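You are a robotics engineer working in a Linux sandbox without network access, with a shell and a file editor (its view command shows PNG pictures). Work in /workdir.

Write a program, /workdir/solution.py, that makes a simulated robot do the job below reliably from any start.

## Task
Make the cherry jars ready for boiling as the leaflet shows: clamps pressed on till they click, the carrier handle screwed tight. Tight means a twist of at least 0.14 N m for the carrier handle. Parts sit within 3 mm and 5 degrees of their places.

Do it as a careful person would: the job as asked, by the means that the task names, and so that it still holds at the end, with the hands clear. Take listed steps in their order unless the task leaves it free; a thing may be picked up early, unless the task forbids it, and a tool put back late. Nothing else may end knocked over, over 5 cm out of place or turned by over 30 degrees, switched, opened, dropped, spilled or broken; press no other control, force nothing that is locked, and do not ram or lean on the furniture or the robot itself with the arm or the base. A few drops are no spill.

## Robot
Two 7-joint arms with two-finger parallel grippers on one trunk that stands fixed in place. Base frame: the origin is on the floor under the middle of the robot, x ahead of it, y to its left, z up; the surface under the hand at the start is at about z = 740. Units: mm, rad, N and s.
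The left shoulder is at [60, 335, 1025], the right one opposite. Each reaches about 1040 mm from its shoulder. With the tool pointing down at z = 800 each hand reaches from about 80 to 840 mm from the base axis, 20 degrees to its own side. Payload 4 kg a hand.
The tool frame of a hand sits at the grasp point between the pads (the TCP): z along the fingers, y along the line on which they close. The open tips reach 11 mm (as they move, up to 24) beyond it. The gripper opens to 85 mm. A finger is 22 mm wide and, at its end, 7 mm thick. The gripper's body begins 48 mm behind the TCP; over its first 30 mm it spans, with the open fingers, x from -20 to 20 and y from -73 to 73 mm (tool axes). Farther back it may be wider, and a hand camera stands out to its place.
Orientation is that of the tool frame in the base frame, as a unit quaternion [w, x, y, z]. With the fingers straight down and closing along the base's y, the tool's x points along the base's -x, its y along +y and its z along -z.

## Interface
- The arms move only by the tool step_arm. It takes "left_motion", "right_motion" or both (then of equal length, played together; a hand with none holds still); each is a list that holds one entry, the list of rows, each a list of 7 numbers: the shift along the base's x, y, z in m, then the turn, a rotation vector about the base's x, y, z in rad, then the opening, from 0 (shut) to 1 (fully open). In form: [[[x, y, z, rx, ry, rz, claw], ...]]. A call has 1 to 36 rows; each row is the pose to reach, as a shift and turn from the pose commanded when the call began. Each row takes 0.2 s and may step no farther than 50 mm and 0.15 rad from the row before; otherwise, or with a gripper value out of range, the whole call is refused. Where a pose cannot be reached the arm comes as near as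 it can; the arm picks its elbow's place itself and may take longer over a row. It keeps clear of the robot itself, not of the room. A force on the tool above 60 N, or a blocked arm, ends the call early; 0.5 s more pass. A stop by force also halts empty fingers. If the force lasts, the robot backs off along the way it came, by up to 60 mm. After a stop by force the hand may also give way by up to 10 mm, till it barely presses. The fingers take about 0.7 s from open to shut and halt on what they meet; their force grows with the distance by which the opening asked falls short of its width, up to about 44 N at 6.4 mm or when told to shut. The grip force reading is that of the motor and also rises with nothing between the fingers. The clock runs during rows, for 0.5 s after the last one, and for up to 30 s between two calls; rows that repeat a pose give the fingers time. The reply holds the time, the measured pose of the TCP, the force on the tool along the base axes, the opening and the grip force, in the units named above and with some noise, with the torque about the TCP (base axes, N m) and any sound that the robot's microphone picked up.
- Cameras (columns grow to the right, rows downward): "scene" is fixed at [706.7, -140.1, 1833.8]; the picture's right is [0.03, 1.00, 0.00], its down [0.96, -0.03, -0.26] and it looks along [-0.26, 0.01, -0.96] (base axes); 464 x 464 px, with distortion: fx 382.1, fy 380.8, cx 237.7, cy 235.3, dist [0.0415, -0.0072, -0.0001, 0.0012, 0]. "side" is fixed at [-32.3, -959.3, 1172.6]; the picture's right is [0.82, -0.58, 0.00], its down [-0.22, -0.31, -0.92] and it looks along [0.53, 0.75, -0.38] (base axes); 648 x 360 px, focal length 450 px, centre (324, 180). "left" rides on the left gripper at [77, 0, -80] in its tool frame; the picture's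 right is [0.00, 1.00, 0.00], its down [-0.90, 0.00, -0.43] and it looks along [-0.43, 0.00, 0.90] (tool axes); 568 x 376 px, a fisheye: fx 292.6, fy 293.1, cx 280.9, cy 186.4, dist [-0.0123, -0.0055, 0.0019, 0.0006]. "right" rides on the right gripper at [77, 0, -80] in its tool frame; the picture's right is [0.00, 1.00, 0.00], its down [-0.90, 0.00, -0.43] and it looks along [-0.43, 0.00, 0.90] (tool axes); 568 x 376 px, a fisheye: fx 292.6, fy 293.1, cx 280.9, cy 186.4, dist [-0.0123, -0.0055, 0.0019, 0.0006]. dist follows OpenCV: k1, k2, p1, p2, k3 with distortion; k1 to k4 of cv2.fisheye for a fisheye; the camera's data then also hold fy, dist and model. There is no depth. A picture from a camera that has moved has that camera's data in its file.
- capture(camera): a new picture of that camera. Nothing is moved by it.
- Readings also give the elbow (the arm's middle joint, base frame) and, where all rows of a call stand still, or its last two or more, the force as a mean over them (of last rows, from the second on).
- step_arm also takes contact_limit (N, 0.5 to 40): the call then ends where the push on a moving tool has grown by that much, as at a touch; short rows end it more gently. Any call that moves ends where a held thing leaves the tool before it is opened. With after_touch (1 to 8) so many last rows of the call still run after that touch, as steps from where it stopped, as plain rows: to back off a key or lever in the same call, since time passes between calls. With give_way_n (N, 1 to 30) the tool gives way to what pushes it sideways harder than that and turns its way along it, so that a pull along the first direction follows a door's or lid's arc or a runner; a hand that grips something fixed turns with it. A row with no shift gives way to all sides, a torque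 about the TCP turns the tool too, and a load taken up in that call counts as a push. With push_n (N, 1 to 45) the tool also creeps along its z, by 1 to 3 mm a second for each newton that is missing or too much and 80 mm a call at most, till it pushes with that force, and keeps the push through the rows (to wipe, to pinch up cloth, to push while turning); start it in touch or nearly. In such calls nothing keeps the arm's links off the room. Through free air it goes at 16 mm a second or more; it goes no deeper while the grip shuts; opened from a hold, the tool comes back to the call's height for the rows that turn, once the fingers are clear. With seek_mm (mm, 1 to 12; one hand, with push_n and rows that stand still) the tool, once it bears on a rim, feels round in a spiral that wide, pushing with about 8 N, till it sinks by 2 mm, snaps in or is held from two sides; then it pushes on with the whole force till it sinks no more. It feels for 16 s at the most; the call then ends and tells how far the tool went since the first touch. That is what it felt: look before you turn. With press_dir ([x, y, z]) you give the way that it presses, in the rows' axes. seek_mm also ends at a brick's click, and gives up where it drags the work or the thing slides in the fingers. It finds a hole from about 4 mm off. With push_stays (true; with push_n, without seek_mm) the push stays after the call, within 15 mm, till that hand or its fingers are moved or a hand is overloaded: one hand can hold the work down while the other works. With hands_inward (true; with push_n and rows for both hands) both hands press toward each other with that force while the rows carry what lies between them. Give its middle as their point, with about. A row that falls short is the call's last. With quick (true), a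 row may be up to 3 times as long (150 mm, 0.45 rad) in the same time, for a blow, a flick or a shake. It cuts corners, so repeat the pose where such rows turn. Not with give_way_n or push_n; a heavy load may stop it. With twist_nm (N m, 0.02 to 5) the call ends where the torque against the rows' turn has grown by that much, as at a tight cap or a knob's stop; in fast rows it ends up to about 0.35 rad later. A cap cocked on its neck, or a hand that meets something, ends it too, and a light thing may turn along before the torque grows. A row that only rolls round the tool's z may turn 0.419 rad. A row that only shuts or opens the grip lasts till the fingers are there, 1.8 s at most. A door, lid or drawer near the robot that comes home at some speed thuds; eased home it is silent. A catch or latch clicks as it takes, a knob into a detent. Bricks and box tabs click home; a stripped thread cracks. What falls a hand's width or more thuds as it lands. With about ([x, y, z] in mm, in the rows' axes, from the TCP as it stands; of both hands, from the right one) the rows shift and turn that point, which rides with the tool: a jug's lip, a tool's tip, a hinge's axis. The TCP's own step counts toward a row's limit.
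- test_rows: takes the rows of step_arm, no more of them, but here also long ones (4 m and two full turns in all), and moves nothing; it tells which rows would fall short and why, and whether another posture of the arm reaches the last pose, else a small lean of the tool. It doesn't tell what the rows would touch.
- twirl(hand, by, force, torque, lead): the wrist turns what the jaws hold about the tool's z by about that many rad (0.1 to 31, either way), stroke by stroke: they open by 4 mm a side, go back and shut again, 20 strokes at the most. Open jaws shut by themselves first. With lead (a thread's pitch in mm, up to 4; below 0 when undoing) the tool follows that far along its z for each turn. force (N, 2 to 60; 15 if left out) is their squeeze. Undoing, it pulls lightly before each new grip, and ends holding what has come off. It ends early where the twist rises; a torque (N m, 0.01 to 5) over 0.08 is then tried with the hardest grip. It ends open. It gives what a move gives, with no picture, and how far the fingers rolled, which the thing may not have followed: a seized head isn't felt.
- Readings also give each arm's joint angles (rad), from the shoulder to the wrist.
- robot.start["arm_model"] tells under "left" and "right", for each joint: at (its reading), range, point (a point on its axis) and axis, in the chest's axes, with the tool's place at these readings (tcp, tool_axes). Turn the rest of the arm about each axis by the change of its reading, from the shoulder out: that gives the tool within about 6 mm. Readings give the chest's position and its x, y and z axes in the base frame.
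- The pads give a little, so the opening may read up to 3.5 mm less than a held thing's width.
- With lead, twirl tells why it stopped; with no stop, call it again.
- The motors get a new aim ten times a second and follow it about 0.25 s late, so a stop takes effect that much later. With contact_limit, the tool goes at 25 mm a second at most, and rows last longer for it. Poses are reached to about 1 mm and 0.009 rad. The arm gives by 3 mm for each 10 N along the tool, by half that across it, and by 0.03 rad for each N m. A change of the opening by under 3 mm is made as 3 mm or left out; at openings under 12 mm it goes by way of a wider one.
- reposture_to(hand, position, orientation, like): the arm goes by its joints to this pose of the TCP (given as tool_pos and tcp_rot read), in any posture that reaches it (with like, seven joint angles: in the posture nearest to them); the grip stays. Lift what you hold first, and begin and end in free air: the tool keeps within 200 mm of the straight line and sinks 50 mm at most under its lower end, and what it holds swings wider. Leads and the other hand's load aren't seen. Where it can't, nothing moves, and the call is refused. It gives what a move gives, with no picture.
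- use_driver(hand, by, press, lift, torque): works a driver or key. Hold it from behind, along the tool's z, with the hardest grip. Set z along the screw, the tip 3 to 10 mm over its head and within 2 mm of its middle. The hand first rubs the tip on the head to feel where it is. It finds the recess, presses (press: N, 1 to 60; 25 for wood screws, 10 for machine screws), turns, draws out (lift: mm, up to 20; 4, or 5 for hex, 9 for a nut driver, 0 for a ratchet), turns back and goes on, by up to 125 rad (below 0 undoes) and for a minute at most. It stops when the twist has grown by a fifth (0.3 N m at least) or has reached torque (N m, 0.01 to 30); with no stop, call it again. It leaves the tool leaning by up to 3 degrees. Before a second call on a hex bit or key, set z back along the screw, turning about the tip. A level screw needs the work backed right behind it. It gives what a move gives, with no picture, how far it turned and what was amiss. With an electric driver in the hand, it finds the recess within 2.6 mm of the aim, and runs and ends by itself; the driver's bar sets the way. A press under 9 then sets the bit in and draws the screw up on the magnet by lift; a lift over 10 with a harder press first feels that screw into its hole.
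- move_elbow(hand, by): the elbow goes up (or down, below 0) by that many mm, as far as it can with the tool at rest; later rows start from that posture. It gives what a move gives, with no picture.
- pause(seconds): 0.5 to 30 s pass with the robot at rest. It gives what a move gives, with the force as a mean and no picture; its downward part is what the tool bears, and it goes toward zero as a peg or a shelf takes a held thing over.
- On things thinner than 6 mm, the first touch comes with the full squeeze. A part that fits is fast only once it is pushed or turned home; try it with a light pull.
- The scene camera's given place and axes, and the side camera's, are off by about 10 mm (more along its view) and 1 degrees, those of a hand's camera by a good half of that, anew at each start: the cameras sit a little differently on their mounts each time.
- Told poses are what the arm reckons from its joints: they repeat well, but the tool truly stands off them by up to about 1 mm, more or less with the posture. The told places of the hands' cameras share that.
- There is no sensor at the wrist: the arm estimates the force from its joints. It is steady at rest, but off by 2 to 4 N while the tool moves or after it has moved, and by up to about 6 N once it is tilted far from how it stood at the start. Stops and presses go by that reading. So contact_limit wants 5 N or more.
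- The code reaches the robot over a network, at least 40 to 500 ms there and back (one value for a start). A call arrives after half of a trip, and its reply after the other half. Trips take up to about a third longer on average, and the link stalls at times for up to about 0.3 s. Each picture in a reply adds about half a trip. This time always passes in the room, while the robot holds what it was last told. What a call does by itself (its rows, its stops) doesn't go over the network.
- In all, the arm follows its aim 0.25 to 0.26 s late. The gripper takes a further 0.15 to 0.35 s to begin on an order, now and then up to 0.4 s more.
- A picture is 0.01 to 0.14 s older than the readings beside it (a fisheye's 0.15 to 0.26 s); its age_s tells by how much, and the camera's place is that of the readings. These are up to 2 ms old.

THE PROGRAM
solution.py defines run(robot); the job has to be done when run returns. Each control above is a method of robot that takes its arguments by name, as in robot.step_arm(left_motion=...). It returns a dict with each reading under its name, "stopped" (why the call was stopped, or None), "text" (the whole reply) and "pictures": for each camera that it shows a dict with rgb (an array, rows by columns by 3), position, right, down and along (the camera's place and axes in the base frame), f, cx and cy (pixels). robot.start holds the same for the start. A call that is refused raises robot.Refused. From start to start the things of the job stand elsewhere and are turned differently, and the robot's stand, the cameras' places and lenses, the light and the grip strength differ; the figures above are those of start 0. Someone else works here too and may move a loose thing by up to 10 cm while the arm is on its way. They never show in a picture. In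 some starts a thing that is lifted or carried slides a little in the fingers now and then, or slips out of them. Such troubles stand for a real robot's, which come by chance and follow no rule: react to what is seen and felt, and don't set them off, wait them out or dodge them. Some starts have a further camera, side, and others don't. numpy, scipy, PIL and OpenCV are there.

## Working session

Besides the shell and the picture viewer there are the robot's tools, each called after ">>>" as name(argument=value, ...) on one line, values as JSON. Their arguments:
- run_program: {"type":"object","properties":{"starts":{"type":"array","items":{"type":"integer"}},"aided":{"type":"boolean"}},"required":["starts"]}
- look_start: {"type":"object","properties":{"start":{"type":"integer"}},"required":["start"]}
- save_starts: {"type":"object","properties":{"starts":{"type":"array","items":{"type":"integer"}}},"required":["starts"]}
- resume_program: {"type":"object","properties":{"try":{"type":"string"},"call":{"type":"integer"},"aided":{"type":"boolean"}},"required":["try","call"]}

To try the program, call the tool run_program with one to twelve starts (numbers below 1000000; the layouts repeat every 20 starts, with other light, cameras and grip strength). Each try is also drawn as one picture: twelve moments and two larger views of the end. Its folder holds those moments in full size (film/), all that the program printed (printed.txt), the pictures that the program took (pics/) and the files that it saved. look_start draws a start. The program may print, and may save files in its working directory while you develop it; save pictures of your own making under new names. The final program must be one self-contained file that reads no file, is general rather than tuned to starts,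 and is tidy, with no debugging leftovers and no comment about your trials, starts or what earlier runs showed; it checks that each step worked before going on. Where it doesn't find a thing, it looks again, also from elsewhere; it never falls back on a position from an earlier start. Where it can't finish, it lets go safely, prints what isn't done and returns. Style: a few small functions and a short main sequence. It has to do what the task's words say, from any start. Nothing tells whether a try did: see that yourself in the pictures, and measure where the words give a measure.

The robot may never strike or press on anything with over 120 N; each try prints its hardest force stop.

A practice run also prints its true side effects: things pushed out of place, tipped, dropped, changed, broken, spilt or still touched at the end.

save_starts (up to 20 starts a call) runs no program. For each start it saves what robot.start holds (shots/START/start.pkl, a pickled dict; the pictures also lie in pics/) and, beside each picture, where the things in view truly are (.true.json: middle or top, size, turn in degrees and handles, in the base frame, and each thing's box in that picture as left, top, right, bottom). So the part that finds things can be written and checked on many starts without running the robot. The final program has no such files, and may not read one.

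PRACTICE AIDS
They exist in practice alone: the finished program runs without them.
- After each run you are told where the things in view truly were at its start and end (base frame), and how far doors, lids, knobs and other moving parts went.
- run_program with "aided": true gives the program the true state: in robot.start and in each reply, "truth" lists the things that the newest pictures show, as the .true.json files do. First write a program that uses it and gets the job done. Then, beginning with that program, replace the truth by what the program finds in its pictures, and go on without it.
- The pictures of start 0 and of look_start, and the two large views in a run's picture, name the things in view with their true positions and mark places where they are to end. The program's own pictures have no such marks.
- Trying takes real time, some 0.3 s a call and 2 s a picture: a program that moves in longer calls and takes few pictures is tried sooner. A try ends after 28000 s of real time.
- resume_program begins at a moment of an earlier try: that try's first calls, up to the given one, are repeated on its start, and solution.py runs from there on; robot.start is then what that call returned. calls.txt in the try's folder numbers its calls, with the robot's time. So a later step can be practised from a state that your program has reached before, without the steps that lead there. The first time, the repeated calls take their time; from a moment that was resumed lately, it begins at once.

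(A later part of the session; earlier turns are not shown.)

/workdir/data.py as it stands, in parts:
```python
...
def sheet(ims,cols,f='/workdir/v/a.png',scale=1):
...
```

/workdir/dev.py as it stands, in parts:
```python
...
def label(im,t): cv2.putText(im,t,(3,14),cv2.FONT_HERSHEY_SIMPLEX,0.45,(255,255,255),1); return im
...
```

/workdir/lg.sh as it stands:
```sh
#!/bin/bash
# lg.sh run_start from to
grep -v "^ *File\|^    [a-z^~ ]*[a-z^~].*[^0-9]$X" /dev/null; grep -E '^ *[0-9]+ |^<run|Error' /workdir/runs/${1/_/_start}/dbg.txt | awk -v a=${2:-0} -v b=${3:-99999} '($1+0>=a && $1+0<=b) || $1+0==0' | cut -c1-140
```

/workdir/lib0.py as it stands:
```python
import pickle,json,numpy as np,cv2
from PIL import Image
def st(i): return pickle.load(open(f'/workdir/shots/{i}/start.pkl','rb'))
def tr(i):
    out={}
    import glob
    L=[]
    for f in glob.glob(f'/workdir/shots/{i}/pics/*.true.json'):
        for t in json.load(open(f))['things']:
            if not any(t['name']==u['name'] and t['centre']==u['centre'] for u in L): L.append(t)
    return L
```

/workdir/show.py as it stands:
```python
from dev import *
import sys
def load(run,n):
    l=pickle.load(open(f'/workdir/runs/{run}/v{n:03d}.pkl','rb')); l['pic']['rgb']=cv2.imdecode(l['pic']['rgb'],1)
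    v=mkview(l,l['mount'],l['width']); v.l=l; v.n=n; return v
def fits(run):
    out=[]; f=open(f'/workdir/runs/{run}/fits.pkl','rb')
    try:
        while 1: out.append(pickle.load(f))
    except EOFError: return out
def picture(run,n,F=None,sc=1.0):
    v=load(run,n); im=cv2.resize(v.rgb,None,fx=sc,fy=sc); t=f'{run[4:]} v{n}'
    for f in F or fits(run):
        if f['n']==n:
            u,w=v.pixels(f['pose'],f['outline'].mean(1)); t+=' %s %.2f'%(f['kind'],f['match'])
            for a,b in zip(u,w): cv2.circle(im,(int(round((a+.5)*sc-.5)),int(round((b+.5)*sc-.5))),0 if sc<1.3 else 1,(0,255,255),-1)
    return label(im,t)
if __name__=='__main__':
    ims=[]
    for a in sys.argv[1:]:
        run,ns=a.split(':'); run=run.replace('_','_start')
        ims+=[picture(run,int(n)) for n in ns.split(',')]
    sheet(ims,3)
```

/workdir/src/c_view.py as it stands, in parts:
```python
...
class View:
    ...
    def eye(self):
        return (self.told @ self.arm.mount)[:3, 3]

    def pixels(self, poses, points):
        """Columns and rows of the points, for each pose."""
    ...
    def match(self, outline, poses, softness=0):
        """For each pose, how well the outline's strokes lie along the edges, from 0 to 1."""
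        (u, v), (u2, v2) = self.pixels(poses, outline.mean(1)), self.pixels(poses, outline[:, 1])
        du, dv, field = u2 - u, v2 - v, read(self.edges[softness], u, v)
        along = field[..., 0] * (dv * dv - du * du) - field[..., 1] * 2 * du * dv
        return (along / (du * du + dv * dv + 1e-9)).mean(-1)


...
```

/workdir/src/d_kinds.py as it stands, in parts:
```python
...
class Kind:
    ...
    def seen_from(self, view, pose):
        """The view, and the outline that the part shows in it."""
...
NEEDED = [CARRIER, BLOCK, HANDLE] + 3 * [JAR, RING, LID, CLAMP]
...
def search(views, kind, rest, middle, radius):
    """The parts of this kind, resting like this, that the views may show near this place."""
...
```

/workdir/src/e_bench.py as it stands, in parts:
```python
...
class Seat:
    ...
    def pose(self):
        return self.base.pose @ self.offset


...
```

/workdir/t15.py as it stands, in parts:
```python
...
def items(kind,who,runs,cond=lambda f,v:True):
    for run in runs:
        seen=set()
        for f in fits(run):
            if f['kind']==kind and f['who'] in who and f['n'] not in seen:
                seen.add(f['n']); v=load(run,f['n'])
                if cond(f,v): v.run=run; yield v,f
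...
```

>>> run_program(starts=[47,48,49,50,51,52,53,54,55,56,58,59])

```text
start 47: the program ran to its end; ended at 1250 s after 635 calls; force stops 0; side effects: none; picture: runs/024_start47/film.png
truly, at the start (base frame, mm): jar carrier middle [488.0, -300.0, 754.0], turned 98.0 degrees; cherry jar middle [698.0, -315.0, 781.0], turned -176.0 degrees; rubber ring middle [502.0, -519.0, 763.0], turned -81.0 degrees; glass lid middle [558.0, 242.0, 745.0], turned 31.0 degrees; cherry jar middle [348.0, 172.0, 781.0], turned -16.0 degrees; rubber ring middle [516.0, -608.0, 763.0], turned -81.0 degrees; glass lid middle [329.0, -1.0, 745.0], turned -65.0 degrees; cherry jar middle [450.0, -5.0, 781.0], turned -5.0 degrees; rubber ring middle [529.0, -697.0, 763.0], turned -81.0 degrees; glass lid middle [549.0, -26.0, 745.0], turned -93.0 degrees; thermometer middle [667.0, -540.0, 798.0], turned -92.0 degrees; spring clamp middle [323.0, -267.0, 747.0], turned 86.0 degrees; spring clamp middle [591.0, 147.0, 747.0], turned 100.0 degrees; spring clamp middle [331.0, -98.0, 747.0], turned -119.0 degrees; carrier handle middle [323.0, -517.0, 753.0], turned -136.0 degrees; leaflet middle [773.0, 127.0, 873.0], turned -94.0 degrees
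truly, at the end (base frame, mm): jar carrier middle [488.0, -300.0, 754.0], turned 98.0 degrees; cherry jar middle [513.0, -240.0, 791.0], turned 98.0 degrees; rubber ring middle [515.0, -235.0, 827.0], turned 158.0 degrees; glass lid middle [527.0, -350.0, 834.0], turned 102.0 degrees; cherry jar middle [528.0, -350.0, 791.0], turned -42.0 degrees; rubber ring middle [424.0, -313.0, 827.0], turned -22.0 degrees; glass lid middle [425.0, -308.0, 834.0], turned -143.0 degrees; cherry jar middle [426.0, -309.0, 791.0], turned -12.0 degrees; rubber ring middle [526.0, -354.0, 827.0], turned -22.0 degrees; glass lid middle [513.0, -240.0, 834.0], turned -119.0 degrees; thermometer middle [488.0, -300.0, 883.0], turned -82.0 degrees; spring clamp middle [513.0, -240.0, 835.0], turned 158.0 degrees; spring clamp middle [528.0, -350.0, 835.0], turned -22.0 degrees; spring clamp middle [426.0, -309.0, 835.0], turned 158.0 degrees; carrier handle middle [488.0, -300.0, 818.0], turned -74.0 degrees; holder block middle [668.0, -500.0, 757.0], turned -93.0 degrees
Setback: the right hand was stopped in row 11 (right hand): the held thing left the tool; the commanded pose is now the measured one.
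Setback: the right hand was stopped in row 17 (right hand): the held thing left the tool; the commanded pose is now the measured one.
Setback: the left hand was stopped in row 1 (left hand): the held thing left the tool; the commanded pose is now the measured one.
The jars are ready for boiling.

start 48: the program ran to its end; ended at 1456 s after 732 calls; force stops 0; side effects: none; picture: runs/024_start48/film.png
truly, at the start (base frame, mm): jar carrier middle [727.0, -284.0, 754.0], turned 8.0 degrees; cherry jar middle [523.0, -4.0, 781.0], turned 144.0 degrees; rubber ring middle [610.0, -491.0, 763.0], turned -96.0 degrees; glass lid middle [448.0, -299.0, 745.0], turned 106.0 degrees; cherry jar middle [653.0, 43.0, 781.0], turned -143.0 degrees; rubber ring middle [600.0, -580.0, 763.0], turned -96.0 degrees; glass lid middle [465.0, -137.0, 745.0], turned 139.0 degrees; cherry jar middle [556.0, -194.0, 781.0], turned -173.0 degrees; rubber ring middle [590.0, -670.0, 763.0], turned -96.0 degrees; glass lid middle [470.0, 268.0, 745.0], turned -74.0 degrees; thermometer middle [770.0, -614.0, 798.0], turned -77.0 degrees; spring clamp middle [456.0, -411.0, 747.0], turned -72.0 degrees; spring clamp middle [569.0, -114.0, 747.0], turned -2.0 degrees; spring clamp middle [731.0, 164.0, 747.0], turned 129.0 degrees; carrier handle middle [489.0, -559.0, 753.0], turned -178.0 degrees; ring board middle [605.0, -581.0, 751.0], turned -96.0 degrees
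truly, at the end (base frame, mm): jar carrier middle [727.0, -284.0, 754.0], turned 8.0 degrees; cherry jar middle [677.0, -323.0, 791.0], turned -100.0 degrees; rubber ring middle [792.0, -310.0, 827.0], turned 68.0 degrees; glass lid middle [787.0, -309.0, 834.0], turned -149.0 degrees; cherry jar middle [719.0, -221.0, 791.0], turned 100.0 degrees; rubber ring middle [715.0, -219.0, 827.0], turned -114.0 degrees; glass lid middle [719.0, -222.0, 834.0], turned -59.0 degrees; cherry jar middle [787.0, -308.0, 791.0], turned 135.0 degrees; rubber ring middle [672.0, -322.0, 827.0], turned -112.0 degrees; glass lid middle [676.0, -324.0, 834.0], turned 159.0 degrees; thermometer middle [727.0, -283.0, 883.0], turned -51.0 degrees; spring clamp middle [719.0, -221.0, 835.0], turned -113.0 degrees; spring clamp middle [787.0, -308.0, 835.0], turned 68.0 degrees; spring clamp middle [677.0, -323.0, 835.0], turned -112.0 degrees; carrier handle middle [727.0, -284.0, 818.0], turned 60.0 degrees; holder block middle [761.0, -575.0, 757.0], turned -77.0 degrees
Setback: the right hand was stopped in row 4 (right hand): the held thing left the tool; the commanded pose is now the measured one.
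Setback: there is no way to take the ring to its place.
Setback: the fingers did not close on the ring.
Setback: the thermometer is not where it was.
The jars are ready for boiling.

start 49: the program ran to its end; ended at 1328 s after 854 calls; force stops 0; side effects: none; picture: runs/024_start49/film.png
truly, at the start (base frame, mm): jar carrier middle [564.0, -189.0, 754.0], turned 2.0 degrees; cherry jar middle [713.0, -13.0, 781.0], turned 51.0 degrees; rubber ring middle [497.0, -391.0, 763.0], turned -95.0 degrees; glass lid middle [753.0, 134.0, 745.0], turned 145.0 degrees; cherry jar middle [436.0, 284.0, 781.0], turned -52.0 degrees; rubber ring middle [490.0, -480.0, 763.0], turned -95.0 degrees; glass lid middle [563.0, 17.0, 745.0], turned 100.0 degrees; cherry jar middle [622.0, 227.0, 781.0], turned -98.0 degrees; rubber ring middle [482.0, -570.0, 763.0], turned -95.0 degrees; glass lid middle [624.0, 145.0, 745.0], turned -85.0 degrees; thermometer middle [656.0, -482.0, 798.0], turned -79.0 degrees; spring clamp middle [409.0, 124.0, 747.0], turned -126.0 degrees; spring clamp middle [387.0, -156.0, 747.0], turned -122.0 degrees; spring clamp middle [711.0, 326.0, 747.0], turned 147.0 degrees; carrier handle middle [859.0, -286.0, 753.0], turned 8.0 degrees; ring board middle [495.0, -481.0, 751.0], turned -95.0 degrees
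truly, at the end (base frame, mm): jar carrier middle [564.0, -189.0, 754.0], turned 2.0 degrees; cherry jar middle [562.0, -126.0, 791.0], turned 83.0 degrees; rubber ring middle [562.0, -120.0, 827.0], turned -178.0 degrees; glass lid middle [620.0, -218.0, 834.0], turned 5.0 degrees; cherry jar middle [620.0, -219.0, 791.0], turned -168.0 degrees; rubber ring middle [509.0, -227.0, 827.0], turned 2.0 degrees; glass lid middle [561.0, -125.0, 834.0], turned 123.0 degrees; cherry jar middle [509.0, -222.0, 791.0], turned -168.0 degrees; rubber ring middle [621.0, -224.0, 827.0], turned 1.0 degrees; glass lid middle [509.0, -221.0, 834.0], turned -158.0 degrees; thermometer middle [656.0, -482.0, 798.0], turned -79.0 degrees; spring clamp middle [509.0, -222.0, 835.0], turned 1.0 degrees; spring clamp middle [562.0, -126.0, 835.0], turned 2.0 degrees; spring clamp middle [620.0, -219.0, 835.0], turned 2.0 degrees; carrier handle middle [859.0, -286.0, 753.0], turned 8.0 degrees; preserving jar middle [1010.0, -290.0, 796.0], turned -83.0 degrees
Setback: the handle is not where it was.
Setback: the handle is not near where it was.
Setback: the handle is not near where it was.
Setback: the handle is not near where it was.
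Setback: the handle is not near where it was.
Setback: the handle is not near where it was.
Setback: the handle is not near where it was.
Setback: the handle is not near where it was.
Given up: nothing helped with the handle. Not in place: handle, thermometer.

start 50: the program ran to its end; ended at 1011 s after 494 calls; force stops 0; side effects: none; picture: runs/024_start50/film.png
truly, at the start (base frame, mm): jar carrier middle [625.0, -271.0, 754.0], turned -97.0 degrees; cherry jar middle [523.0, 217.0, 781.0], turned 137.0 degrees; rubber ring middle [518.0, -501.0, 763.0], turned -90.0 degrees; glass lid middle [565.0, 87.0, 745.0], turned 47.0 degrees; cherry jar middle [718.0, -66.0, 781.0], turned -12.0 degrees; rubber ring middle [518.0, -591.0, 763.0], turned -90.0 degrees; glass lid middle [636.0, 254.0, 745.0], turned -106.0 degrees; cherry jar middle [707.0, 101.0, 781.0], turned -28.0 degrees; rubber ring middle [517.0, -681.0, 763.0], turned -90.0 degrees; glass lid middle [584.0, -49.0, 745.0], turned -142.0 degrees; thermometer middle [661.0, -550.0, 798.0], turned -73.0 degrees; spring clamp middle [454.0, -172.0, 747.0], turned -64.0 degrees; spring clamp middle [423.0, 120.0, 747.0], turned 44.0 degrees; spring clamp middle [445.0, -64.0, 747.0], turned 130.0 degrees; carrier handle middle [854.0, -448.0, 753.0], turned 6.0 degrees; holder block middle [650.0, -512.0, 757.0], turned -73.0 degrees
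truly, at the end (base frame, mm): jar carrier middle [625.0, -271.0, 754.0], turned -97.0 degrees; cherry jar middle [689.0, -277.0, 791.0], turned 104.0 degrees; rubber ring middle [597.0, -209.0, 827.0], turned -156.0 degrees; glass lid middle [587.0, -321.0, 834.0], turned 56.0 degrees; cherry jar middle [600.0, -212.0, 791.0], turned 30.0 degrees; rubber ring middle [590.0, -327.0, 827.0], turned 25.0 degrees; glass lid middle [688.0, -277.0, 834.0], turned 127.0 degrees; cherry jar middle [587.0, -321.0, 791.0], turned -19.0 degrees; rubber ring middle [690.0, -281.0, 827.0], turned 24.0 degrees; glass lid middle [599.0, -213.0, 834.0], turned -119.0 degrees; thermometer middle [625.0, -271.0, 883.0], turned 9.0 degrees; spring clamp middle [600.0, -212.0, 835.0], turned -157.0 degrees; spring clamp middle [689.0, -277.0, 835.0], turned -156.0 degrees; spring clamp middle [587.0, -321.0, 835.0], turned -156.0 degrees; carrier handle middle [625.0, -271.0, 818.0], turned 89.0 degrees; holder block middle [650.0, -512.0, 757.0], turned -73.0 degrees
Setback: the left hand was stopped in row 4 (left hand): the arm was blocked (upper arm on something outside); the commanded pose is now the measured one.
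The jars are ready for boiling.

start 51: the program ran to its end; ended at 1062 s after 571 calls; force stops 0; side effects: none; picture: runs/024_start51/film.png
truly, at the start (base frame, mm): jar carrier middle [414.0, -240.0, 754.0], turned 179.0 degrees; cherry jar middle [668.0, -65.0, 781.0], turned 79.0 degrees; rubber ring middle [386.0, -492.0, 763.0], turned -67.0 degrees; glass lid middle [418.0, -53.0, 745.0], turned -6.0 degrees; cherry jar middle [528.0, -12.0, 781.0], turned -92.0 degrees; rubber ring middle [421.0, -575.0, 763.0], turned -67.0 degrees; glass lid middle [426.0, 78.0, 745.0], turned 53.0 degrees; cherry jar middle [580.0, 122.0, 781.0], turned 14.0 degrees; rubber ring middle [457.0, -657.0, 763.0], turned -67.0 degrees; glass lid middle [314.0, 258.0, 745.0], turned 119.0 degrees; thermometer middle [646.0, -512.0, 798.0], turned -76.0 degrees; spring clamp middle [300.0, -64.0, 747.0], turned -153.0 degrees; spring clamp middle [325.0, 123.0, 747.0], turned -63.0 degrees; spring clamp middle [561.0, 211.0, 747.0], turned 97.0 degrees; carrier handle middle [651.0, -261.0, 754.0], turned 134.0 degrees; leaflet middle [856.0, -44.0, 873.0], turned -87.0 degrees
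truly, at the end (base frame, mm): jar carrier middle [414.0, -239.0, 754.0], turned 179.0 degrees; cherry jar middle [469.0, -208.0, 791.0], turned -70.0 degrees; rubber ring middle [411.0, -308.0, 827.0], turned -1.0 degrees; glass lid middle [411.0, -303.0, 834.0], turned 26.0 degrees; cherry jar middle [412.0, -303.0, 791.0], turned -4.0 degrees; rubber ring middle [469.0, -203.0, 827.0], turned 179.0 degrees; glass lid middle [469.0, -207.0, 834.0], turned 100.0 degrees; cherry jar middle [359.0, -207.0, 791.0], turned 105.0 degrees; rubber ring middle [359.0, -201.0, 827.0], turned 179.0 degrees; glass lid middle [358.0, -207.0, 834.0], turned -107.0 degrees; thermometer middle [414.0, -239.0, 883.0], turned 10.0 degrees; spring clamp middle [412.0, -303.0, 835.0], turned 178.0 degrees; spring clamp middle [469.0, -208.0, 835.0], turned 178.0 degrees; spring clamp middle [359.0, -207.0, 835.0], turned 179.0 degrees; carrier handle middle [414.0, -239.0, 818.0], turned 111.0 degrees; holder block middle [636.0, -474.0, 757.0], turned -76.0 degrees
Setback: the fingers met something on their way to the clamp.
The jars are ready for boiling.

start 52: the program ran to its end; ended at 901 s after 518 calls; force stops 0; side effects: none; picture: runs/024_start52/film.png
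truly, at the start (base frame, mm): jar carrier middle [678.0, -347.0, 754.0], turned 92.0 degrees; cherry jar middle [601.0, -177.0, 781.0], turned -127.0 degrees; rubber ring middle [398.0, -492.0, 763.0], turned -93.0 degrees; glass lid middle [349.0, -86.0, 745.0], turned 54.0 degrees; cherry jar middle [387.0, 134.0, 781.0], turned -155.0 degrees; rubber ring middle [394.0, -582.0, 763.0], turned -93.0 degrees; glass lid middle [333.0, 13.0, 745.0], turned -74.0 degrees; cherry jar middle [386.0, 248.0, 781.0], turned -165.0 degrees; rubber ring middle [389.0, -671.0, 763.0], turned -93.0 degrees; glass lid middle [485.0, 179.0, 745.0], turned 150.0 degrees; thermometer middle [601.0, -618.0, 798.0], turned -98.0 degrees; spring clamp middle [337.0, -200.0, 747.0], turned 53.0 degrees; spring clamp middle [548.0, -64.0, 747.0], turned -74.0 degrees; spring clamp middle [505.0, 98.0, 747.0], turned -173.0 degrees; carrier handle middle [473.0, -198.0, 753.0], turned 72.0 degrees; ring board middle [399.0, -582.0, 751.0], turned -93.0 degrees
truly, at the end (base frame, mm): jar carrier middle [678.0, -347.0, 754.0], turned 92.0 degrees; cherry jar middle [708.0, -290.0, 791.0], turned -107.0 degrees; rubber ring middle [710.0, -285.0, 827.0], turned 152.0 degrees; glass lid middle [708.0, -289.0, 834.0], turned -125.0 degrees; cherry jar middle [614.0, -348.0, 791.0], turned 158.0 degrees; rubber ring middle [611.0, -354.0, 827.0], turned -28.0 degrees; glass lid middle [613.0, -348.0, 834.0], turned 144.0 degrees; cherry jar middle [712.0, -401.0, 791.0], turned -28.0 degrees; rubber ring middle [709.0, -405.0, 827.0], turned -28.0 degrees; glass lid middle [711.0, -400.0, 834.0], turned -10.0 degrees; thermometer middle [678.0, -348.0, 883.0], turned -119.0 degrees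; spring clamp middle [614.0, -348.0, 835.0], turned -28.0 degrees; spring clamp middle [708.0, -290.0, 835.0], turned -28.0 degrees; spring clamp middle [712.0, -401.0, 835.0], turned 152.0 degrees; carrier handle middle [678.0, -347.0, 818.0], turned -83.0 degrees; preserving jar middle [910.0, -390.0, 796.0], turned -83.0 degrees
Setback: the jar is not where it was.
The jars are ready for boiling.

start 53: the program ran to its end; ended at 1133 s after 556 calls; force stops 0; side effects: none; picture: runs/024_start53/film.png
truly, at the start (base frame, mm): jar carrier middle [482.0, -248.0, 754.0], turned 92.0 degrees; cherry jar middle [460.0, 238.0, 781.0], turned -121.0 degrees; rubber ring middle [302.0, -331.0, 763.0], turned -97.0 degrees; glass lid middle [353.0, -39.0, 745.0], turned 146.0 degrees; cherry jar middle [582.0, 92.0, 781.0], turned -45.0 degrees; rubber ring middle [290.0, -420.0, 763.0], turned -97.0 degrees; glass lid middle [296.0, 134.0, 745.0], turned -123.0 degrees; cherry jar middle [580.0, -25.0, 781.0], turned 101.0 degrees; rubber ring middle [278.0, -509.0, 763.0], turned -97.0 degrees; glass lid middle [477.0, 32.0, 745.0], turned 31.0 degrees; thermometer middle [490.0, -534.0, 798.0], turned -91.0 degrees; spring clamp middle [225.0, -74.0, 747.0], turned -126.0 degrees; spring clamp middle [369.0, 281.0, 747.0], turned 98.0 degrees; spring clamp middle [386.0, 113.0, 747.0], turned -114.0 degrees; carrier handle middle [683.0, -360.0, 754.0], turned 178.0 degrees; holder block middle [491.0, -494.0, 757.0], turned -91.0 degrees
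truly, at the end (base frame, mm): jar carrier middle [482.0, -248.0, 754.0], turned 92.0 degrees; cherry jar middle [418.0, -249.0, 791.0], turned 23.0 degrees; rubber ring middle [518.0, -308.0, 827.0], turned 32.0 degrees; glass lid middle [515.0, -304.0, 834.0], turned -145.0 degrees; cherry jar middle [513.0, -192.0, 791.0], turned 106.0 degrees; rubber ring middle [510.0, -188.0, 827.0], turned -148.0 degrees; glass lid middle [418.0, -249.0, 834.0], turned -149.0 degrees; cherry jar middle [515.0, -303.0, 791.0], turned -100.0 degrees; rubber ring middle [416.0, -245.0, 827.0], turned -148.0 degrees; glass lid middle [513.0, -193.0, 834.0], turned -145.0 degrees; thermometer middle [482.0, -248.0, 883.0], turned 61.0 degrees; spring clamp middle [515.0, -303.0, 835.0], turned -148.0 degrees; spring clamp middle [418.0, -249.0, 835.0], turned -148.0 degrees; spring clamp middle [513.0, -192.0, 835.0], turned -148.0 degrees; carrier handle middle [482.0, -248.0, 818.0], turned 82.0 degrees; holder block middle [491.0, -494.0, 757.0], turned -91.0 degrees
The jars are ready for boiling.

start 54: the program ran to its end; ended at 952 s after 559 calls; force stops 0; side effects: none; picture: runs/024_start54/film.png
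truly, at the start (base frame, mm): jar carrier middle [540.0, -170.0, 754.0], turned -90.0 degrees; cherry jar middle [570.0, -14.0, 781.0], turned -170.0 degrees; rubber ring middle [440.0, -422.0, 763.0], turned -79.0 degrees; glass lid middle [575.0, 336.0, 745.0], turned 83.0 degrees; cherry jar middle [585.0, 92.0, 781.0], turned 174.0 degrees; rubber ring middle [456.0, -510.0, 763.0], turned -79.0 degrees; glass lid middle [694.0, 214.0, 745.0], turned -80.0 degrees; cherry jar middle [445.0, 47.0, 781.0], turned -126.0 degrees; rubber ring middle [473.0, -599.0, 763.0], turned -79.0 degrees; glass lid middle [364.0, 166.0, 745.0], turned 164.0 degrees; thermometer middle [754.0, -356.0, 798.0], turned -95.0 degrees; spring clamp middle [328.0, -49.0, 747.0], turned -61.0 degrees; spring clamp middle [500.0, 164.0, 747.0], turned -60.0 degrees; spring clamp middle [427.0, -37.0, 747.0], turned 2.0 degrees; carrier handle middle [577.0, -342.0, 754.0], turned -116.0 degrees; holder block middle [757.0, -316.0, 757.0], turned -95.0 degrees
truly, at the end (base frame, mm): jar carrier middle [540.0, -170.0, 754.0], turned -90.0 degrees; cherry jar middle [509.0, -114.0, 791.0], turned -69.0 degrees; rubber ring middle [507.0, -110.0, 827.0], turned -149.0 degrees; glass lid middle [603.0, -168.0, 834.0], turned -32.0 degrees; cherry jar middle [603.0, -169.0, 791.0], turned 147.0 degrees; rubber ring middle [512.0, -229.0, 827.0], turned 30.0 degrees; glass lid middle [508.0, -223.0, 834.0], turned 42.0 degrees; cherry jar middle [508.0, -224.0, 791.0], turned -69.0 degrees; rubber ring middle [606.0, -174.0, 827.0], turned 30.0 degrees; glass lid middle [510.0, -114.0, 834.0], turned 61.0 degrees; thermometer middle [540.0, -169.0, 883.0], turned 31.0 degrees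; spring clamp middle [508.0, -224.0, 835.0], turned 30.0 degrees; spring clamp middle [603.0, -169.0, 835.0], turned 30.0 degrees; spring clamp middle [509.0, -114.0, 835.0], turned 30.0 degrees; carrier handle middle [540.0, -170.0, 818.0], turned 37.0 degrees; holder block middle [757.0, -316.0, 757.0], turned -95.0 degrees
The jars are ready for boiling.

start 55: the program ran to its end; ended at 902 s after 495 calls; force stops 0; side effects: none; picture: runs/024_start55/film.png
truly, at the start (base frame, mm): jar carrier middle [526.0, -287.0, 754.0], turned 81.0 degrees; cherry jar middle [418.0, 95.0, 781.0], turned -144.0 degrees; rubber ring middle [337.0, -495.0, 763.0], turned -75.0 degrees; glass lid middle [623.0, 116.0, 745.0], turned -5.0 degrees; cherry jar middle [548.0, -100.0, 781.0], turned -47.0 degrees; rubber ring middle [361.0, -582.0, 763.0], turned -75.0 degrees; glass lid middle [626.0, 1.0, 745.0], turned -17.0 degrees; cherry jar middle [472.0, 227.0, 781.0], turned 145.0 degrees; rubber ring middle [385.0, -668.0, 763.0], turned -75.0 degrees; glass lid middle [340.0, -115.0, 745.0], turned -168.0 degrees; thermometer middle [609.0, -611.0, 798.0], turned -86.0 degrees; spring clamp middle [363.0, -205.0, 747.0], turned 99.0 degrees; spring clamp middle [446.0, -116.0, 747.0], turned 165.0 degrees; spring clamp middle [371.0, 223.0, 747.0], turned -32.0 degrees; carrier handle middle [297.0, -336.0, 754.0], turned -135.0 degrees; leaflet middle [844.0, 46.0, 873.0], turned -89.0 degrees
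truly, at the end (base frame, mm): jar carrier middle [526.0, -287.0, 754.0], turned 81.0 degrees; cherry jar middle [568.0, -237.0, 791.0], turned -14.0 degrees; rubber ring middle [552.0, -352.0, 827.0], turned 20.0 degrees; glass lid middle [465.0, -276.0, 834.0], turned -94.0 degrees; cherry jar middle [550.0, -347.0, 791.0], turned -31.0 degrees; rubber ring middle [566.0, -231.0, 827.0], turned -160.0 degrees; glass lid middle [568.0, -237.0, 834.0], turned 154.0 degrees; cherry jar middle [464.0, -276.0, 791.0], turned -45.0 degrees; rubber ring middle [462.0, -271.0, 827.0], turned -159.0 degrees; glass lid middle [549.0, -347.0, 834.0], turned 108.0 degrees; thermometer middle [526.0, -287.0, 883.0], turned 95.0 degrees; spring clamp middle [568.0, -237.0, 835.0], turned 21.0 degrees; spring clamp middle [550.0, -347.0, 835.0], turned 20.0 degrees; spring clamp middle [464.0, -276.0, 835.0], turned -159.0 degrees; carrier handle middle [526.0, -287.0, 818.0], turned -94.0 degrees; holder block middle [606.0, -571.0, 757.0], turned -86.0 degrees
Setback: the left hand was stopped in row 4 (left hand): the arm was blocked (upper arm on something outside); the commanded pose is now the measured one.
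Setback: the left hand was stopped in row 4 (left hand): the arm was blocked (upper arm on something outside); the commanded pose is now the measured one.
The jars are ready for boiling.

start 56: the program ran to its end; ended at 865 s after 508 calls; force stops 0; side effects: none; picture: runs/024_start56/film.png
truly, at the start (base frame, mm): jar carrier middle [565.0, -214.0, 754.0], turned -83.0 degrees; cherry jar middle [377.0, -131.0, 781.0], turned 156.0 degrees; rubber ring middle [517.0, -418.0, 763.0], turned -81.0 degrees; glass lid middle [469.0, -18.0, 745.0], turned -8.0 degrees; cherry jar middle [618.0, 64.0, 781.0], turned -165.0 degrees; rubber ring middle [531.0, -507.0, 763.0], turned -81.0 degrees; glass lid middle [504.0, 98.0, 745.0], turned -78.0 degrees; cherry jar middle [659.0, 232.0, 781.0], turned -94.0 degrees; rubber ring middle [545.0, -595.0, 763.0], turned -81.0 degrees; glass lid middle [421.0, 323.0, 745.0], turned -60.0 degrees; thermometer middle [726.0, -474.0, 798.0], turned -90.0 degrees; spring clamp middle [348.0, 22.0, 747.0], turned -92.0 degrees; spring clamp middle [529.0, 200.0, 747.0], turned -31.0 degrees; spring clamp middle [418.0, 204.0, 747.0], turned 45.0 degrees; carrier handle middle [388.0, -385.0, 753.0], turned -73.0 degrees
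truly, at the end (base frame, mm): jar carrier middle [565.0, -214.0, 754.0], turned -83.0 degrees; cherry jar middle [527.0, -164.0, 791.0], turned 136.0 degrees; rubber ring middle [524.0, -160.0, 827.0], turned -142.0 degrees; glass lid middle [527.0, -164.0, 834.0], turned 70.0 degrees; cherry jar middle [540.0, -273.0, 791.0], turned 175.0 degrees; rubber ring middle [544.0, -276.0, 827.0], turned 38.0 degrees; glass lid middle [540.0, -272.0, 834.0], turned -79.0 degrees; cherry jar middle [628.0, -206.0, 791.0], turned -79.0 degrees; rubber ring middle [631.0, -211.0, 827.0], turned 37.0 degrees; glass lid middle [628.0, -207.0, 834.0], turned -61.0 degrees; thermometer middle [565.0, -214.0, 883.0], turned -82.0 degrees; spring clamp middle [527.0, -164.0, 835.0], turned 38.0 degrees; spring clamp middle [540.0, -273.0, 835.0], turned 37.0 degrees; spring clamp middle [628.0, -206.0, 835.0], turned -143.0 degrees; carrier handle middle [565.0, -214.0, 818.0], turned -107.0 degrees; holder block middle [726.0, -434.0, 757.0], turned -90.0 degrees
The jars are ready for boiling.

start 58: the program ran to its end; ended at 939 s after 494 calls; force stops 0; side effects: none; picture: runs/024_start58/film.png
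truly, at the start (base frame, mm): jar carrier middle [632.0, -213.0, 754.0], turned -163.0 degrees; cherry jar middle [706.0, -25.0, 781.0], turned -121.0 degrees; rubber ring middle [501.0, -458.0, 763.0], turned -104.0 degrees; glass lid middle [467.0, 4.0, 745.0], turned -90.0 degrees; cherry jar middle [612.0, -14.0, 781.0], turned -83.0 degrees; rubber ring middle [479.0, -545.0, 763.0], turned -104.0 degrees; glass lid middle [495.0, 211.0, 745.0], turned 84.0 degrees; cherry jar middle [712.0, 217.0, 781.0], turned 135.0 degrees; rubber ring middle [457.0, -632.0, 763.0], turned -104.0 degrees; glass lid middle [498.0, 102.0, 745.0], turned -117.0 degrees; thermometer middle [654.0, -540.0, 798.0], turned -97.0 degrees; spring clamp middle [421.0, -78.0, 747.0], turned 26.0 degrees; spring clamp middle [388.0, 78.0, 747.0], turned 115.0 degrees; spring clamp middle [621.0, 78.0, 747.0], turned 163.0 degrees; carrier handle middle [775.0, -430.0, 754.0], turned 0.0 degrees; holder block middle [659.0, -500.0, 757.0], turned -97.0 degrees
truly, at the end (base frame, mm): jar carrier middle [632.0, -213.0, 754.0], turned -163.0 degrees; cherry jar middle [651.0, -273.0, 791.0], turned 136.0 degrees; rubber ring middle [653.0, -277.0, 827.0], turned 18.0 degrees; glass lid middle [651.0, -272.0, 834.0], turned -19.0 degrees; cherry jar middle [676.0, -166.0, 791.0], turned 7.0 degrees; rubber ring middle [675.0, -162.0, 827.0], turned -162.0 degrees; glass lid middle [570.0, -200.0, 834.0], turned -69.0 degrees; cherry jar middle [570.0, -199.0, 791.0], turned 16.0 degrees; rubber ring middle [569.0, -194.0, 827.0], turned -169.0 degrees; glass lid middle [676.0, -167.0, 834.0], turned -47.0 degrees; thermometer middle [632.0, -212.0, 883.0], turned -103.0 degrees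; spring clamp middle [651.0, -273.0, 835.0], turned -163.0 degrees; spring clamp middle [570.0, -199.0, 835.0], turned -163.0 degrees; spring clamp middle [676.0, -166.0, 835.0], turned -163.0 degrees; carrier handle middle [632.0, -213.0, 818.0], turned -139.0 degrees; holder block middle [659.0, -500.0, 757.0], turned -97.0 degrees
Setback: the clamp did not click.
Setback: the clamp did not click.
The jars are ready for boiling.

start 59: the program ran to its end; ended at 814 s after 435 calls; force stops 0; side effects: none; picture: runs/024_start59/film.png
truly, at the start (base frame, mm): jar carrier middle [509.0, -176.0, 754.0], turned -96.0 degrees; cherry jar middle [481.0, -10.0, 781.0], turned 85.0 degrees; rubber ring middle [483.0, -379.0, 763.0], turned -108.0 degrees; glass lid middle [644.0, 25.0, 745.0], turned -157.0 degrees; cherry jar middle [515.0, 131.0, 781.0], turned 54.0 degrees; rubber ring middle [456.0, -464.0, 763.0], turned -108.0 degrees; glass lid middle [323.0, -169.0, 745.0], turned 73.0 degrees; cherry jar middle [678.0, 136.0, 781.0], turned -137.0 degrees; rubber ring middle [428.0, -550.0, 763.0], turned -108.0 degrees; glass lid middle [394.0, 125.0, 745.0], turned -23.0 degrees; thermometer middle [627.0, -441.0, 798.0], turned -89.0 degrees; spring clamp middle [326.0, -51.0, 747.0], turned -74.0 degrees; spring clamp middle [276.0, 47.0, 747.0], turned 51.0 degrees; spring clamp middle [393.0, 218.0, 747.0], turned 5.0 degrees; carrier handle middle [311.0, -311.0, 754.0], turned 175.0 degrees; holder block middle [626.0, -401.0, 757.0], turned -89.0 degrees
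truly, at the end (base frame, mm): jar carrier middle [509.0, -176.0, 754.0], turned -96.0 degrees; cherry jar middle [484.0, -117.0, 791.0], turned 127.0 degrees; rubber ring middle [482.0, -112.0, 827.0], turned -155.0 degrees; glass lid middle [470.0, -226.0, 834.0], turned -26.0 degrees; cherry jar middle [471.0, -227.0, 791.0], turned 59.0 degrees; rubber ring middle [473.0, -231.0, 827.0], turned 24.0 degrees; glass lid middle [484.0, -118.0, 834.0], turned -9.0 degrees; cherry jar middle [573.0, -182.0, 791.0], turned -121.0 degrees; rubber ring middle [575.0, -187.0, 827.0], turned 24.0 degrees; glass lid middle [574.0, -181.0, 834.0], turned -79.0 degrees; thermometer middle [510.0, -175.0, 883.0], turned -36.0 degrees; spring clamp middle [484.0, -117.0, 835.0], turned 23.0 degrees; spring clamp middle [471.0, -227.0, 835.0], turned 23.0 degrees; spring clamp middle [573.0, -182.0, 835.0], turned 24.0 degrees; carrier handle middle [509.0, -176.0, 818.0], turned -135.0 degrees; holder block middle [626.0, -401.0, 757.0], turned -89.0 degrees
The jars are ready for boiling.
```

```bash
cd /workdir; ./lg.sh 024_49 | grep -m1 -A16 "install handle"; ./lg.sh 024_49 | grep "handle(\|handle (" | tail -22 | cut -c1-90; ./lg.sh 024_49 | sed -n 1,22p | grep handle
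```

```text
 744 install handle(332.9 -131.7 748.8 y-89 t86) seat(563.5 -188.9 754.0 y2 t0)
 744 take right handle(332.9 -131.7 748.8 y-89 t86)  
 754   v102 look handle (331.6 -132.3 748.8 y-91 t86) m0.11 d [-4.2 -0.5  0. ] [-0.   0.  -2.4]
 754 SETBACK the handle is not where it was
 754 let_go
 757 find_again handle(332.9 -131.7 748.8 y-89 t86) 
 765 SETBACK the handle is not near where it was
 765 survey   
 822    handle (867.1 -228.8 748.8 y-98 t86)
 833 SETBACK the handle is not near where it was
 833 let_go
 838 find_again handle(332.9 -131.7 748.8 y-89 t86) 
 854 SETBACK the handle is not near where it was
 854 survey   
 905    handle (333.2 36.1 748.8 y88 t86)
 912 SETBACK the handle is not near where it was
 912 let_go
  54    handle (332.9 -131.7 748.8 y-89 t86)
 744 install handle(332.9 -131.7 748.8 y-89 t86) seat(563.5 -188.9 754.0 y2 t0)
 744 take right handle(332.9 -131.7 748.8 y-89 t86)  
 754   v102 look handle (331.6 -132.3 748.8 y-91 t86) m0.11 d [-4.2 -0.5  0. ] [-0.   0.  
 757 find_again handle(332.9 -131.7 748.8 y-89 t86) 
 822    handle (867.1 -228.8 748.8 y-98 t86)
 838 find_again handle(332.9 -131.7 748.8 y-89 t86) 
 905    handle (333.2 36.1 748.8 y88 t86)
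 923 find_again handle(332.9 -131.7 748.8 y-89 t86) 
 966    handle (866.8 -230.6 748.8 y-98 t86)
 984 find_again handle(332.9 -131.7 748.8 y-89 t86) 
1048    handle (869.0 -231.7 748.8 y-100 t86)
1072 find_again handle(332.9 -131.7 748.8 y-89 t86) 
1143    handle (867.9 -229.9 748.8 y-99 t86)
1168 find_again handle(332.9 -131.7 748.8 y-89 t86) 
1218    handle (866.6 -229.3 748.8 y-98 t86)
1232 find_again handle(332.9 -131.7 748.8 y-89 t86) 
1306    handle (867.0 -229.1 748.8 y-98 t86)
  54    handle (332.9 -131.7 748.8 y-89 t86)
```

```bash
cd /workdir && for s in 50 55; do ./lg.sh 024_$s | grep -B3 "SETBACK" | cut -c1-120; for t in $(./lg.sh 024_$s | grep SETBACK | awk '{print $1}'); do awk -v t=$t '$1>=t-7 && $1<=t && $2=="left"' runs/024_start$s/joints.txt | cut -c1-120; done; done
```

```text
 495   -> None (475.6 -179.1 788.7 y30 t44) w22.0
 498 take right clamp(490.0 -170.0 740.0 y-60 t0)  
 508    ! left (355.5 204.9 914.7 y-62 t10) w39.2 [-1.  0.  1.] row 4 (left hand): the arm was blocked (upper arm on som
 508 SETBACK the left hand was stopped in row 4 (left hand): the arm was blocked (upper arm on something outside); the c
 502 left (456.9 -123.0 914.0 y17 t39) [  76.   44.   16.   81.   34.   55. -101.] w39.2 [-2. -1.  0.]
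 504 left (421.4 -9.4 914.5 y-10 t29) [ 62.  23.   8. 114.  39.  28. -77.] w39.2 [-2. -1.  1.]
 506 left (386.4 104.1 913.5 y-37 t19) [ -2.  16. -43. 125.  27.  26. -24.] w39.2 [-1. -1. -0.]
 508 left (355.5 204.9 914.7 y-62 t10) [-41.  22. -72. 126.  25.  40.  16.] w39.2 [-1.  0.  1.]
 394   -> None (434.2 -144.0 788.7 y30 t44) w22.1
 396 take right clamp(448.8 -135.0 740.0 y-60 t0)  
 405    ! left (356.8 212.2 915.1 y-62 t11) w39.3 [-2. -1.  0.] row 4 (left hand): the arm was blocked (upper arm on som
 405 SETBACK the left hand was stopped in row 4 (left hand): the arm was blocked (upper arm on something outside); the c
--
 537   -> None (433.7 -144.3 788.8 y30 t43) w22.1
 540 take right clamp(448.8 -135.0 740.0 y-60 t0)  
 552    ! left (356.8 208.9 914.8 y-61 t11) w39.3 [-1.  0.  0.] row 4 (left hand): the arm was blocked (upper arm on som
 552 SETBACK the left hand was stopped in row 4 (left hand): the arm was blocked (upper arm on something outside); the c
 400 left (420.1 -91.3 914.4 y17 t39) [  80.   39.   17.   91.   36.   53. -107.] w39.3 [-1. -1.  0.]
 401 left (395.0 13.7 914.6 y-10 t29) [ 65.  19.  10. 120.  43.  26. -82.] w39.3 [-1. -1.  2.]
 403 left (367.8 119.4 913.5 y-36 t20) [ -4.  12. -43. 129.  23.  23. -20.] w39.3 [-1. -0.  0.]
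 405 left (356.8 212.2 915.1 y-62 t11) [-43.  21. -72. 126.  23.  40.  19.] w39.3 [-2. -1.  0.]
 546 left (420.8 -91.6 914.6 y17 t38) [  78.   39.   14.   91.   37.   53. -107.] w39.3 [-2. -1.  0.]
 548 left (394.7 13.9 913.1 y-10 t29) [ 63.  19.   8. 120.  43.  27. -83.] w39.3 [-2. -1. -1.]
 550 left (367.8 119.1 914.4 y-37 t19) [ -5.  13. -45. 129.  23.  24. -20.] w39.3 [-1. -1. -0.]
 552 left (356.8 208.9 914.8 y-61 t11) [-41.  20. -69. 126.  20.  39.  21.] w39.3 [-1.  0.  0.]
```

```bash
cd /workdir && cat > t29.py <<'E'
import re,glob,sys,numpy as np,lib0
from scipy.spatial.transform import Rotation as R
M=lib0.st(0)['arm_model']['left']
J=M['joints'] if 'joints' in M else M
def fk(q):
    T=np.eye(4); P=[]
    for j,a in zip(J,np.radians(q)):
        p=np.array(j['point']); P.append((T@[*p,1])[:3]); A=np.eye(4); A[:3,:3]=R.from_rotvec(np.array(j['axis'])*(a-j['at'])).as_matrix(); A[:3,3]=p-A[:3,:3]@p; T=T@A
    return np.array(P)+[0,0,1025]
def rows(f):
    for l in open(f):
        m=re.match(r' *(\d+) left \((.*)\) \[(.*?)\]',l)
        if m:
            q=np.array(m.group(3).split(),float); P=fk(q); e,w=P[3],P[5]; s=np.array([60,335,1025]); d=w-s
            yield int(m.group(1)),m.group(2),q,e,d,(e-s)@[-d[1],d[0],0]/np.hypot(*d[:2])
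if __name__=='__main__':
  if len(sys.argv)>2:
    for t,p,q,e,d,a in rows(f'runs/{sys.argv[1]}/joints.txt'):
        if int(sys.argv[2])<=t<=int(sys.argv[3]): print(t,p,q.astype(int),'elbow',e.round(),'wrist',d.round(),'aside %.0f'%a)
  else:
    for f in sorted(glob.glob(f'runs/{sys.argv[1]}*/joints.txt')):
        L=list(rows(f)); top=sorted(L,key=lambda r:-r[3][1])[:4]
        print(f[5:16],len(L),' '.join('%d:y%.0f/a%.0f/l%.0f'%(r[0],r[3][1],r[5],np.hypot(*r[4][:2])) for r in top))
E
python t29.py 02[34]; python t29.py 024_start55 396 425
```

```text
Traceback (most recent call last):
  File "/workdir/t29.py", line 22, in <module>
    L=list(rows(f)); top=sorted(L,key=lambda r:-r[3][1])[:4]
  File "/workdir/t29.py", line 14, in rows
    q=np.array(m.group(3).split(),float); P=fk(q); e,w=P[3],P[5]; s=np.array([60,335,1025]); d=w-s
                                            ~~^^^
  File "/workdir/t29.py", line 8, in fk
    p=np.array(j['point']); P.append((T@[*p,1])[:3]); A=np.eye(4); A[:3,:3]=R.from_rotvec(np.array(j['axis'])*(a-j['at'])).as_matrix(); A[:3,3]=p-A[:3,:3]@p; T=T@A
               ~^^^^^^^^^
TypeError: string indices must be integers, not 'str'
Traceback (most recent call last):
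  File "/workdir/t29.py", line 18, in <module>
    for t,p,q,e,d,a in rows(f'runs/{sys.argv[1]}/joints.txt'):
                       ~~~~^^^^^^^^^^^^^^^^^^^^^^^^^^^^^^^^^^
  File "/workdir/t29.py", line 14, in rows
    q=np.array(m.group(3).split(),float); P=fk(q); e,w=P[3],P[5]; s=np.array([60,335,1025]); d=w-s
                                            ~~^^^
  File "/workdir/t29.py", line 8, in fk
    p=np.array(j['point']); P.append((T@[*p,1])[:3]); A=np.eye(4); A[:3,:3]=R.from_rotvec(np.array(j['axis'])*(a-j['at'])).as_matrix(); A[:3,3]=p-A[:3,:3]@p; T=T@A
               ~^^^^^^^^^
TypeError: string indices must be integers, not 'str'
```

```bash
cd /workdir && python -c "
import lib0; M=lib0.st(0)['arm_model']['left']
for k,v in M.items(): print(k,v)" | cut -c1-400
```

```text
at [-0.08535, 0.54192, -0.7011, 1.39417, 0.34924, 1.33238, 2.51327]
range [[-3.05433, 3.05433], [-2.19911, 2.19911], [-3.05433, 3.05433], [0.03491, 2.53073], [-3.05433, 3.05433], [-2.04204, 2.04204], [-3.05433, 3.05433]]
point [[60.0, 330.0, -128.4], [59.5, 335.4, 0.0], [167.1, 351.0, 180.2], [272.1, 355.1, 362.6], [433.0, 231.1, 315.2], [516.2, 170.6, 290.1], [515.9, 170.5, 122.6]]
axis [[0.0, 0.0, -1.0], [-0.0853, 0.9964, 0.0], [0.5139, 0.044, 0.8567], [0.4854, 0.8085, -0.3327], [0.7866, -0.57, -0.2375], [0.5867, 0.8098, -0.0003], [-0.0012, 0.0005, -1.0]]
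slides [False, False, False, False, False, False, False]
tcp [515.7, 170.6, -19.4]
tool_axes [[-1.0, -0.0013, 0.0012], [-0.0013, 1.0, 0.0005], [-0.0012, 0.0005, -1.0]]
```

```bash
cd /workdir && sed -i "s/^J=.*/J=[dict(at=a,point=p,axis=x) for a,p,x in zip(M['at'],M['point'],M['axis'])]/" t29.py && python t29.py 02[34]; python t29.py 024_start55 396 420
```

```text
023_start41 161 0:y459/a150/l462 530:y363/a111/l541 674:y353/a48/l436 675:y353/a46/l436
023_start42 88 0:y386/a79/l430 10:y364/a56/l429 11:y354/a49/l435 12:y354/a49/l435
023_start43 92 44:y334/a1/l252 45:y334/a1/l252 518:y326/a-8/l287 519:y326/a-7/l254
023_start44 110 0:y357/a81/l477 648:y346/a49/l446 649:y343/a15/l308 9:y343/a66/l479
023_start45 142 770:y338/a5/l256 536:y338/a4/l299 537:y338/a5/l256 769:y338/a4/l309
023_start46 102 524:y413/a56/l456 525:y413/a56/l456 521:y402/a49/l458 520:y395/a44/l459
023_start57 144 647:y402/a67/l300 648:y401/a66/l258 682:y363/a30/l255 684:y357/a55/l309
023_start60 157 0:y465/a176/l470 571:y343/a120/l597 468:y342/a38/l401 472:y341/a8/l258
024_start47 205 525:y426/a109/l279 660:y408/a78/l298 658:y399/a87/l291 530:y384/a50/l258
024_start48 178 890:y359/a25/l256 891:y359/a25/l256 888:y356/a28/l283 797:y350/a16/l284
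024_start49 291 461:y384/a213/l415 681:y372/a37/l255 680:y368/a34/l252 780:y368/a34/l252
024_start50 127 511:y437/a130/l320 508:y437/a130/l279 509:y437/a130/l279 627:y429/a123/l290
024_start51 181 0:y382/a120/l480 775:y361/a27/l256 776:y361/a27/l256 774:y355/a26/l272
024_start52 147 599:y441/a159/l296 603:y401/a78/l282 606:y374/a39/l254 607:y374/a39/l254
024_start53 181 0:y387/a106/l464 539:y346/a53/l425 544:y344/a10/l258 541:y344/a17/l304
024_start54 171 0:y402/a83/l411 8:y381/a60/l407 10:y373/a58/l417 500:y362/a29/l255
024_start55 124 408:y439/a129/l321 405:y436/a125/l277 406:y436/a124/l278 555:y431/a120/l323
024_start56 124 0:y373/a74/l444 7:y355/a56/l449 8:y346/a48/l446 9:y346/a48/l446
024_start58 77 444:y392/a63/l511 453:y363/a40/l633 454:y363/a40/l633 455:y363/a40/l633
024_start59 61 409:y358/a132/l508 32:y345/a12/l254 33:y345/a12/l254 12:y341/a28/l391
396 434.4 -144.2 838.9 y30 t44 [  80   59   18   69   30   66 -116] elbow [ 128.  -25. 1240.] wrist [ 194. -583.   32.] aside -49
400 420.1 -91.3 914.4 y17 t39 [  80   39   17   91   36   53 -107] elbow [ 112.   69. 1351.] wrist [ 176. -479.  131.] aside -43
401 395.0 13.7 914.6 y-10 t29 [ 65  19  10 120  43  26 -82] elbow [ 123.  207. 1422.] wrist [ 186. -295.  161.] aside -15
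403 367.8 119.4 913.5 y-36 t20 [ -4  12 -43 129  23  23 -20] elbow [ 142.  343. 1437.] wrist [ 223. -154.  183.] aside 53
405 356.8 212.2 915.1 y-62 t11 [-43  21 -72 126  23  40  19] elbow [ 159.  436. 1420.] wrist [267. -76. 197.] aside 125
406 356.4 212.3 914.4 y-62 t11 [-43  21 -71 126  23  39  19] elbow [ 159.  436. 1420.] wrist [269. -73. 195.] aside 124
408 397.8 201.5 964.9 y-62 t11 [-42  22 -73 114  20  51  22] elbow [ 166.  439. 1417.] wrist [309. -85. 245.] aside 129
409 398.2 201.0 964.5 y-62 t11 [-34  15 -58 114   8  49  34] elbow [ 141.  395. 1433.] wrist [309. -84. 246.] aside 79
411 350.0 278.8 916.9 y-79 t5 [-45  17 -60 124  14  46  56] elbow [ 137.  419. 1429.] wrist [287. -30. 199.] aside 92
412 350.2 278.7 917.1 y-79 t4 [-37  14 -50 124   8  46  62] elbow [ 133.  395. 1434.] wrist [288. -34. 200.] aside 68
413 314.1 329.9 885.2 y-90 t0 [-42  13 -48 133  16  39  72] elbow [ 122.  396. 1436.] wrist [251.  -5. 169.] aside 62
414 315.2 329.8 885.1 y-90 t0 [-42  13 -48 132  16  40  72] elbow [ 122.  396. 1436.] wrist [255.  -4. 172.] aside 62
```

```bash
cd /workdir && cat > t30.py <<'E'
from show import *
import sys,glob
run=sys.argv[1].replace('_','_start'); K={k.name:k for k in NEEDED}[sys.argv[2]]
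F=[]; ims=[]
for n in range(1,11):
    v=load(run,n)
    if n in (1,5): continue
    f=search([v],K,K.rests[0],v.eye,330); F+=f
    print(n,v.eye.round(),[(x.pose[:2,3].round().tolist(),round(float(x.score),2)) for x in f])
    im=v.rgb.copy()
    for x in f:
        u,w=v.pixels(x.pose,K.seen_from(v,x.pose)[1].mean(1))
        for a,b in zip(u,w): cv2.circle(im,(int(a),int(b)),0,(0,255,255),-1)
    if str(n) in sys.argv[3:]: ims.append(label(im,str(n)))
if ims: sheet(ims,3)
E
OMP_NUM_THREADS=1 python t30.py 024_49 handle 7 9 10; grep -A3 unwind runs/023_start43/dbg.txt | cut -c1-100; awk '$1>=6 && $1<=20 && $2=="right"' runs/023_start43/joints.txt | cut -c1-110
```

```text
2 [ 439.  127. 1119.] [([333.0, 35.0], 0.12), ([337.0, 377.0], 0.12), ([336.0, 350.0], 0.09), ([333.0, 57.0], 0.11), ([638.0, 101.0], 0.05), ([332.0, 4.0], 0.08), ([333.0, 95.0], 0.09)]
3 [ 589.   97. 1119.] [([337.0, 150.0], 0.09), ([344.0, -29.0], 0.03), ([346.0, 174.0], 0.02), ([798.0, -50.0], 0.0)]
4 [ 498. -123. 1119.] [([773.0, 77.0], 0.06), ([335.0, -134.0], 0.09), ([336.0, -4.0], 0.09), ([335.0, -103.0], 0.08), ([334.0, -184.0], 0.06), ([335.0, 26.0], 0.07), ([335.0, -73.0], 0.05)]
6 [ 399. -502. 1129.] [([210.0, -389.0], 0.04), ([221.0, -401.0], 0.02)]
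7 [ 600. -432. 1128.] [([871.0, -228.0], 0.21)]
8 [ 439. -272. 1129.] [([333.0, -132.0], 0.13), ([333.0, -248.0], 0.1), ([333.0, -104.0], 0.07), ([333.0, -281.0], 0.06)]
9 [ 669. -172. 1129.] [([992.0, -260.0], 0.05), ([1031.0, -358.0], 0.04), ([335.0, -3.0], 0.08), ([978.0, -361.0], 0.05), ([336.0, -164.0], 0.06)]
10 [ 479.   17. 1129.] [([334.0, -39.0], 0.12), ([334.0, 91.0], 0.11), ([334.0, -65.0], 0.09), ([334.0, -11.0], 0.08), ([796.0, -79.0], 0.03), ([334.0, 116.0], 0.06), ([334.0, 21.0], 0.05)]
   8    unwind right [104.  -9. 145. 112.   6.  61. 128.]
  24   v1 align_camera - (437.7 189.6 1033.2 y-90 t10) m0.86 d [ 0.7  2.6 -3.1] [ 0.  0. -0.]
  48   v5 align_camera - (394.0 -562.2 1024.3 y90 t10) m0.81 d [-3.3 -5.9  5.6] [-0. -0.  0.]
  70    lid (449.5 -94.4 740.0 y0 t0)
   6 right (299.2 -539.8 929.3 y90 t0) [107. -12. 148. 120.   8.  51. 126.] w85.2 [-3.  1. -2.]
   8 right (313.1 -551.6 979.5 y90 t0) [104.  -9. 145. 112.   6.  61. 128.] w85.2 [-1.  1.  0.]
  16 right (313.9 -551.7 979.7 y90 t0) [-60.  10. -22. 110.   4.  61. 126.] w85.2 [-1.  2. -0.]
  17 right (299.3 -539.4 930.0 y90 t0) [-63.  12. -24. 118.   6.  51. 125.] w85.2 [-2.  2. -1.]
```

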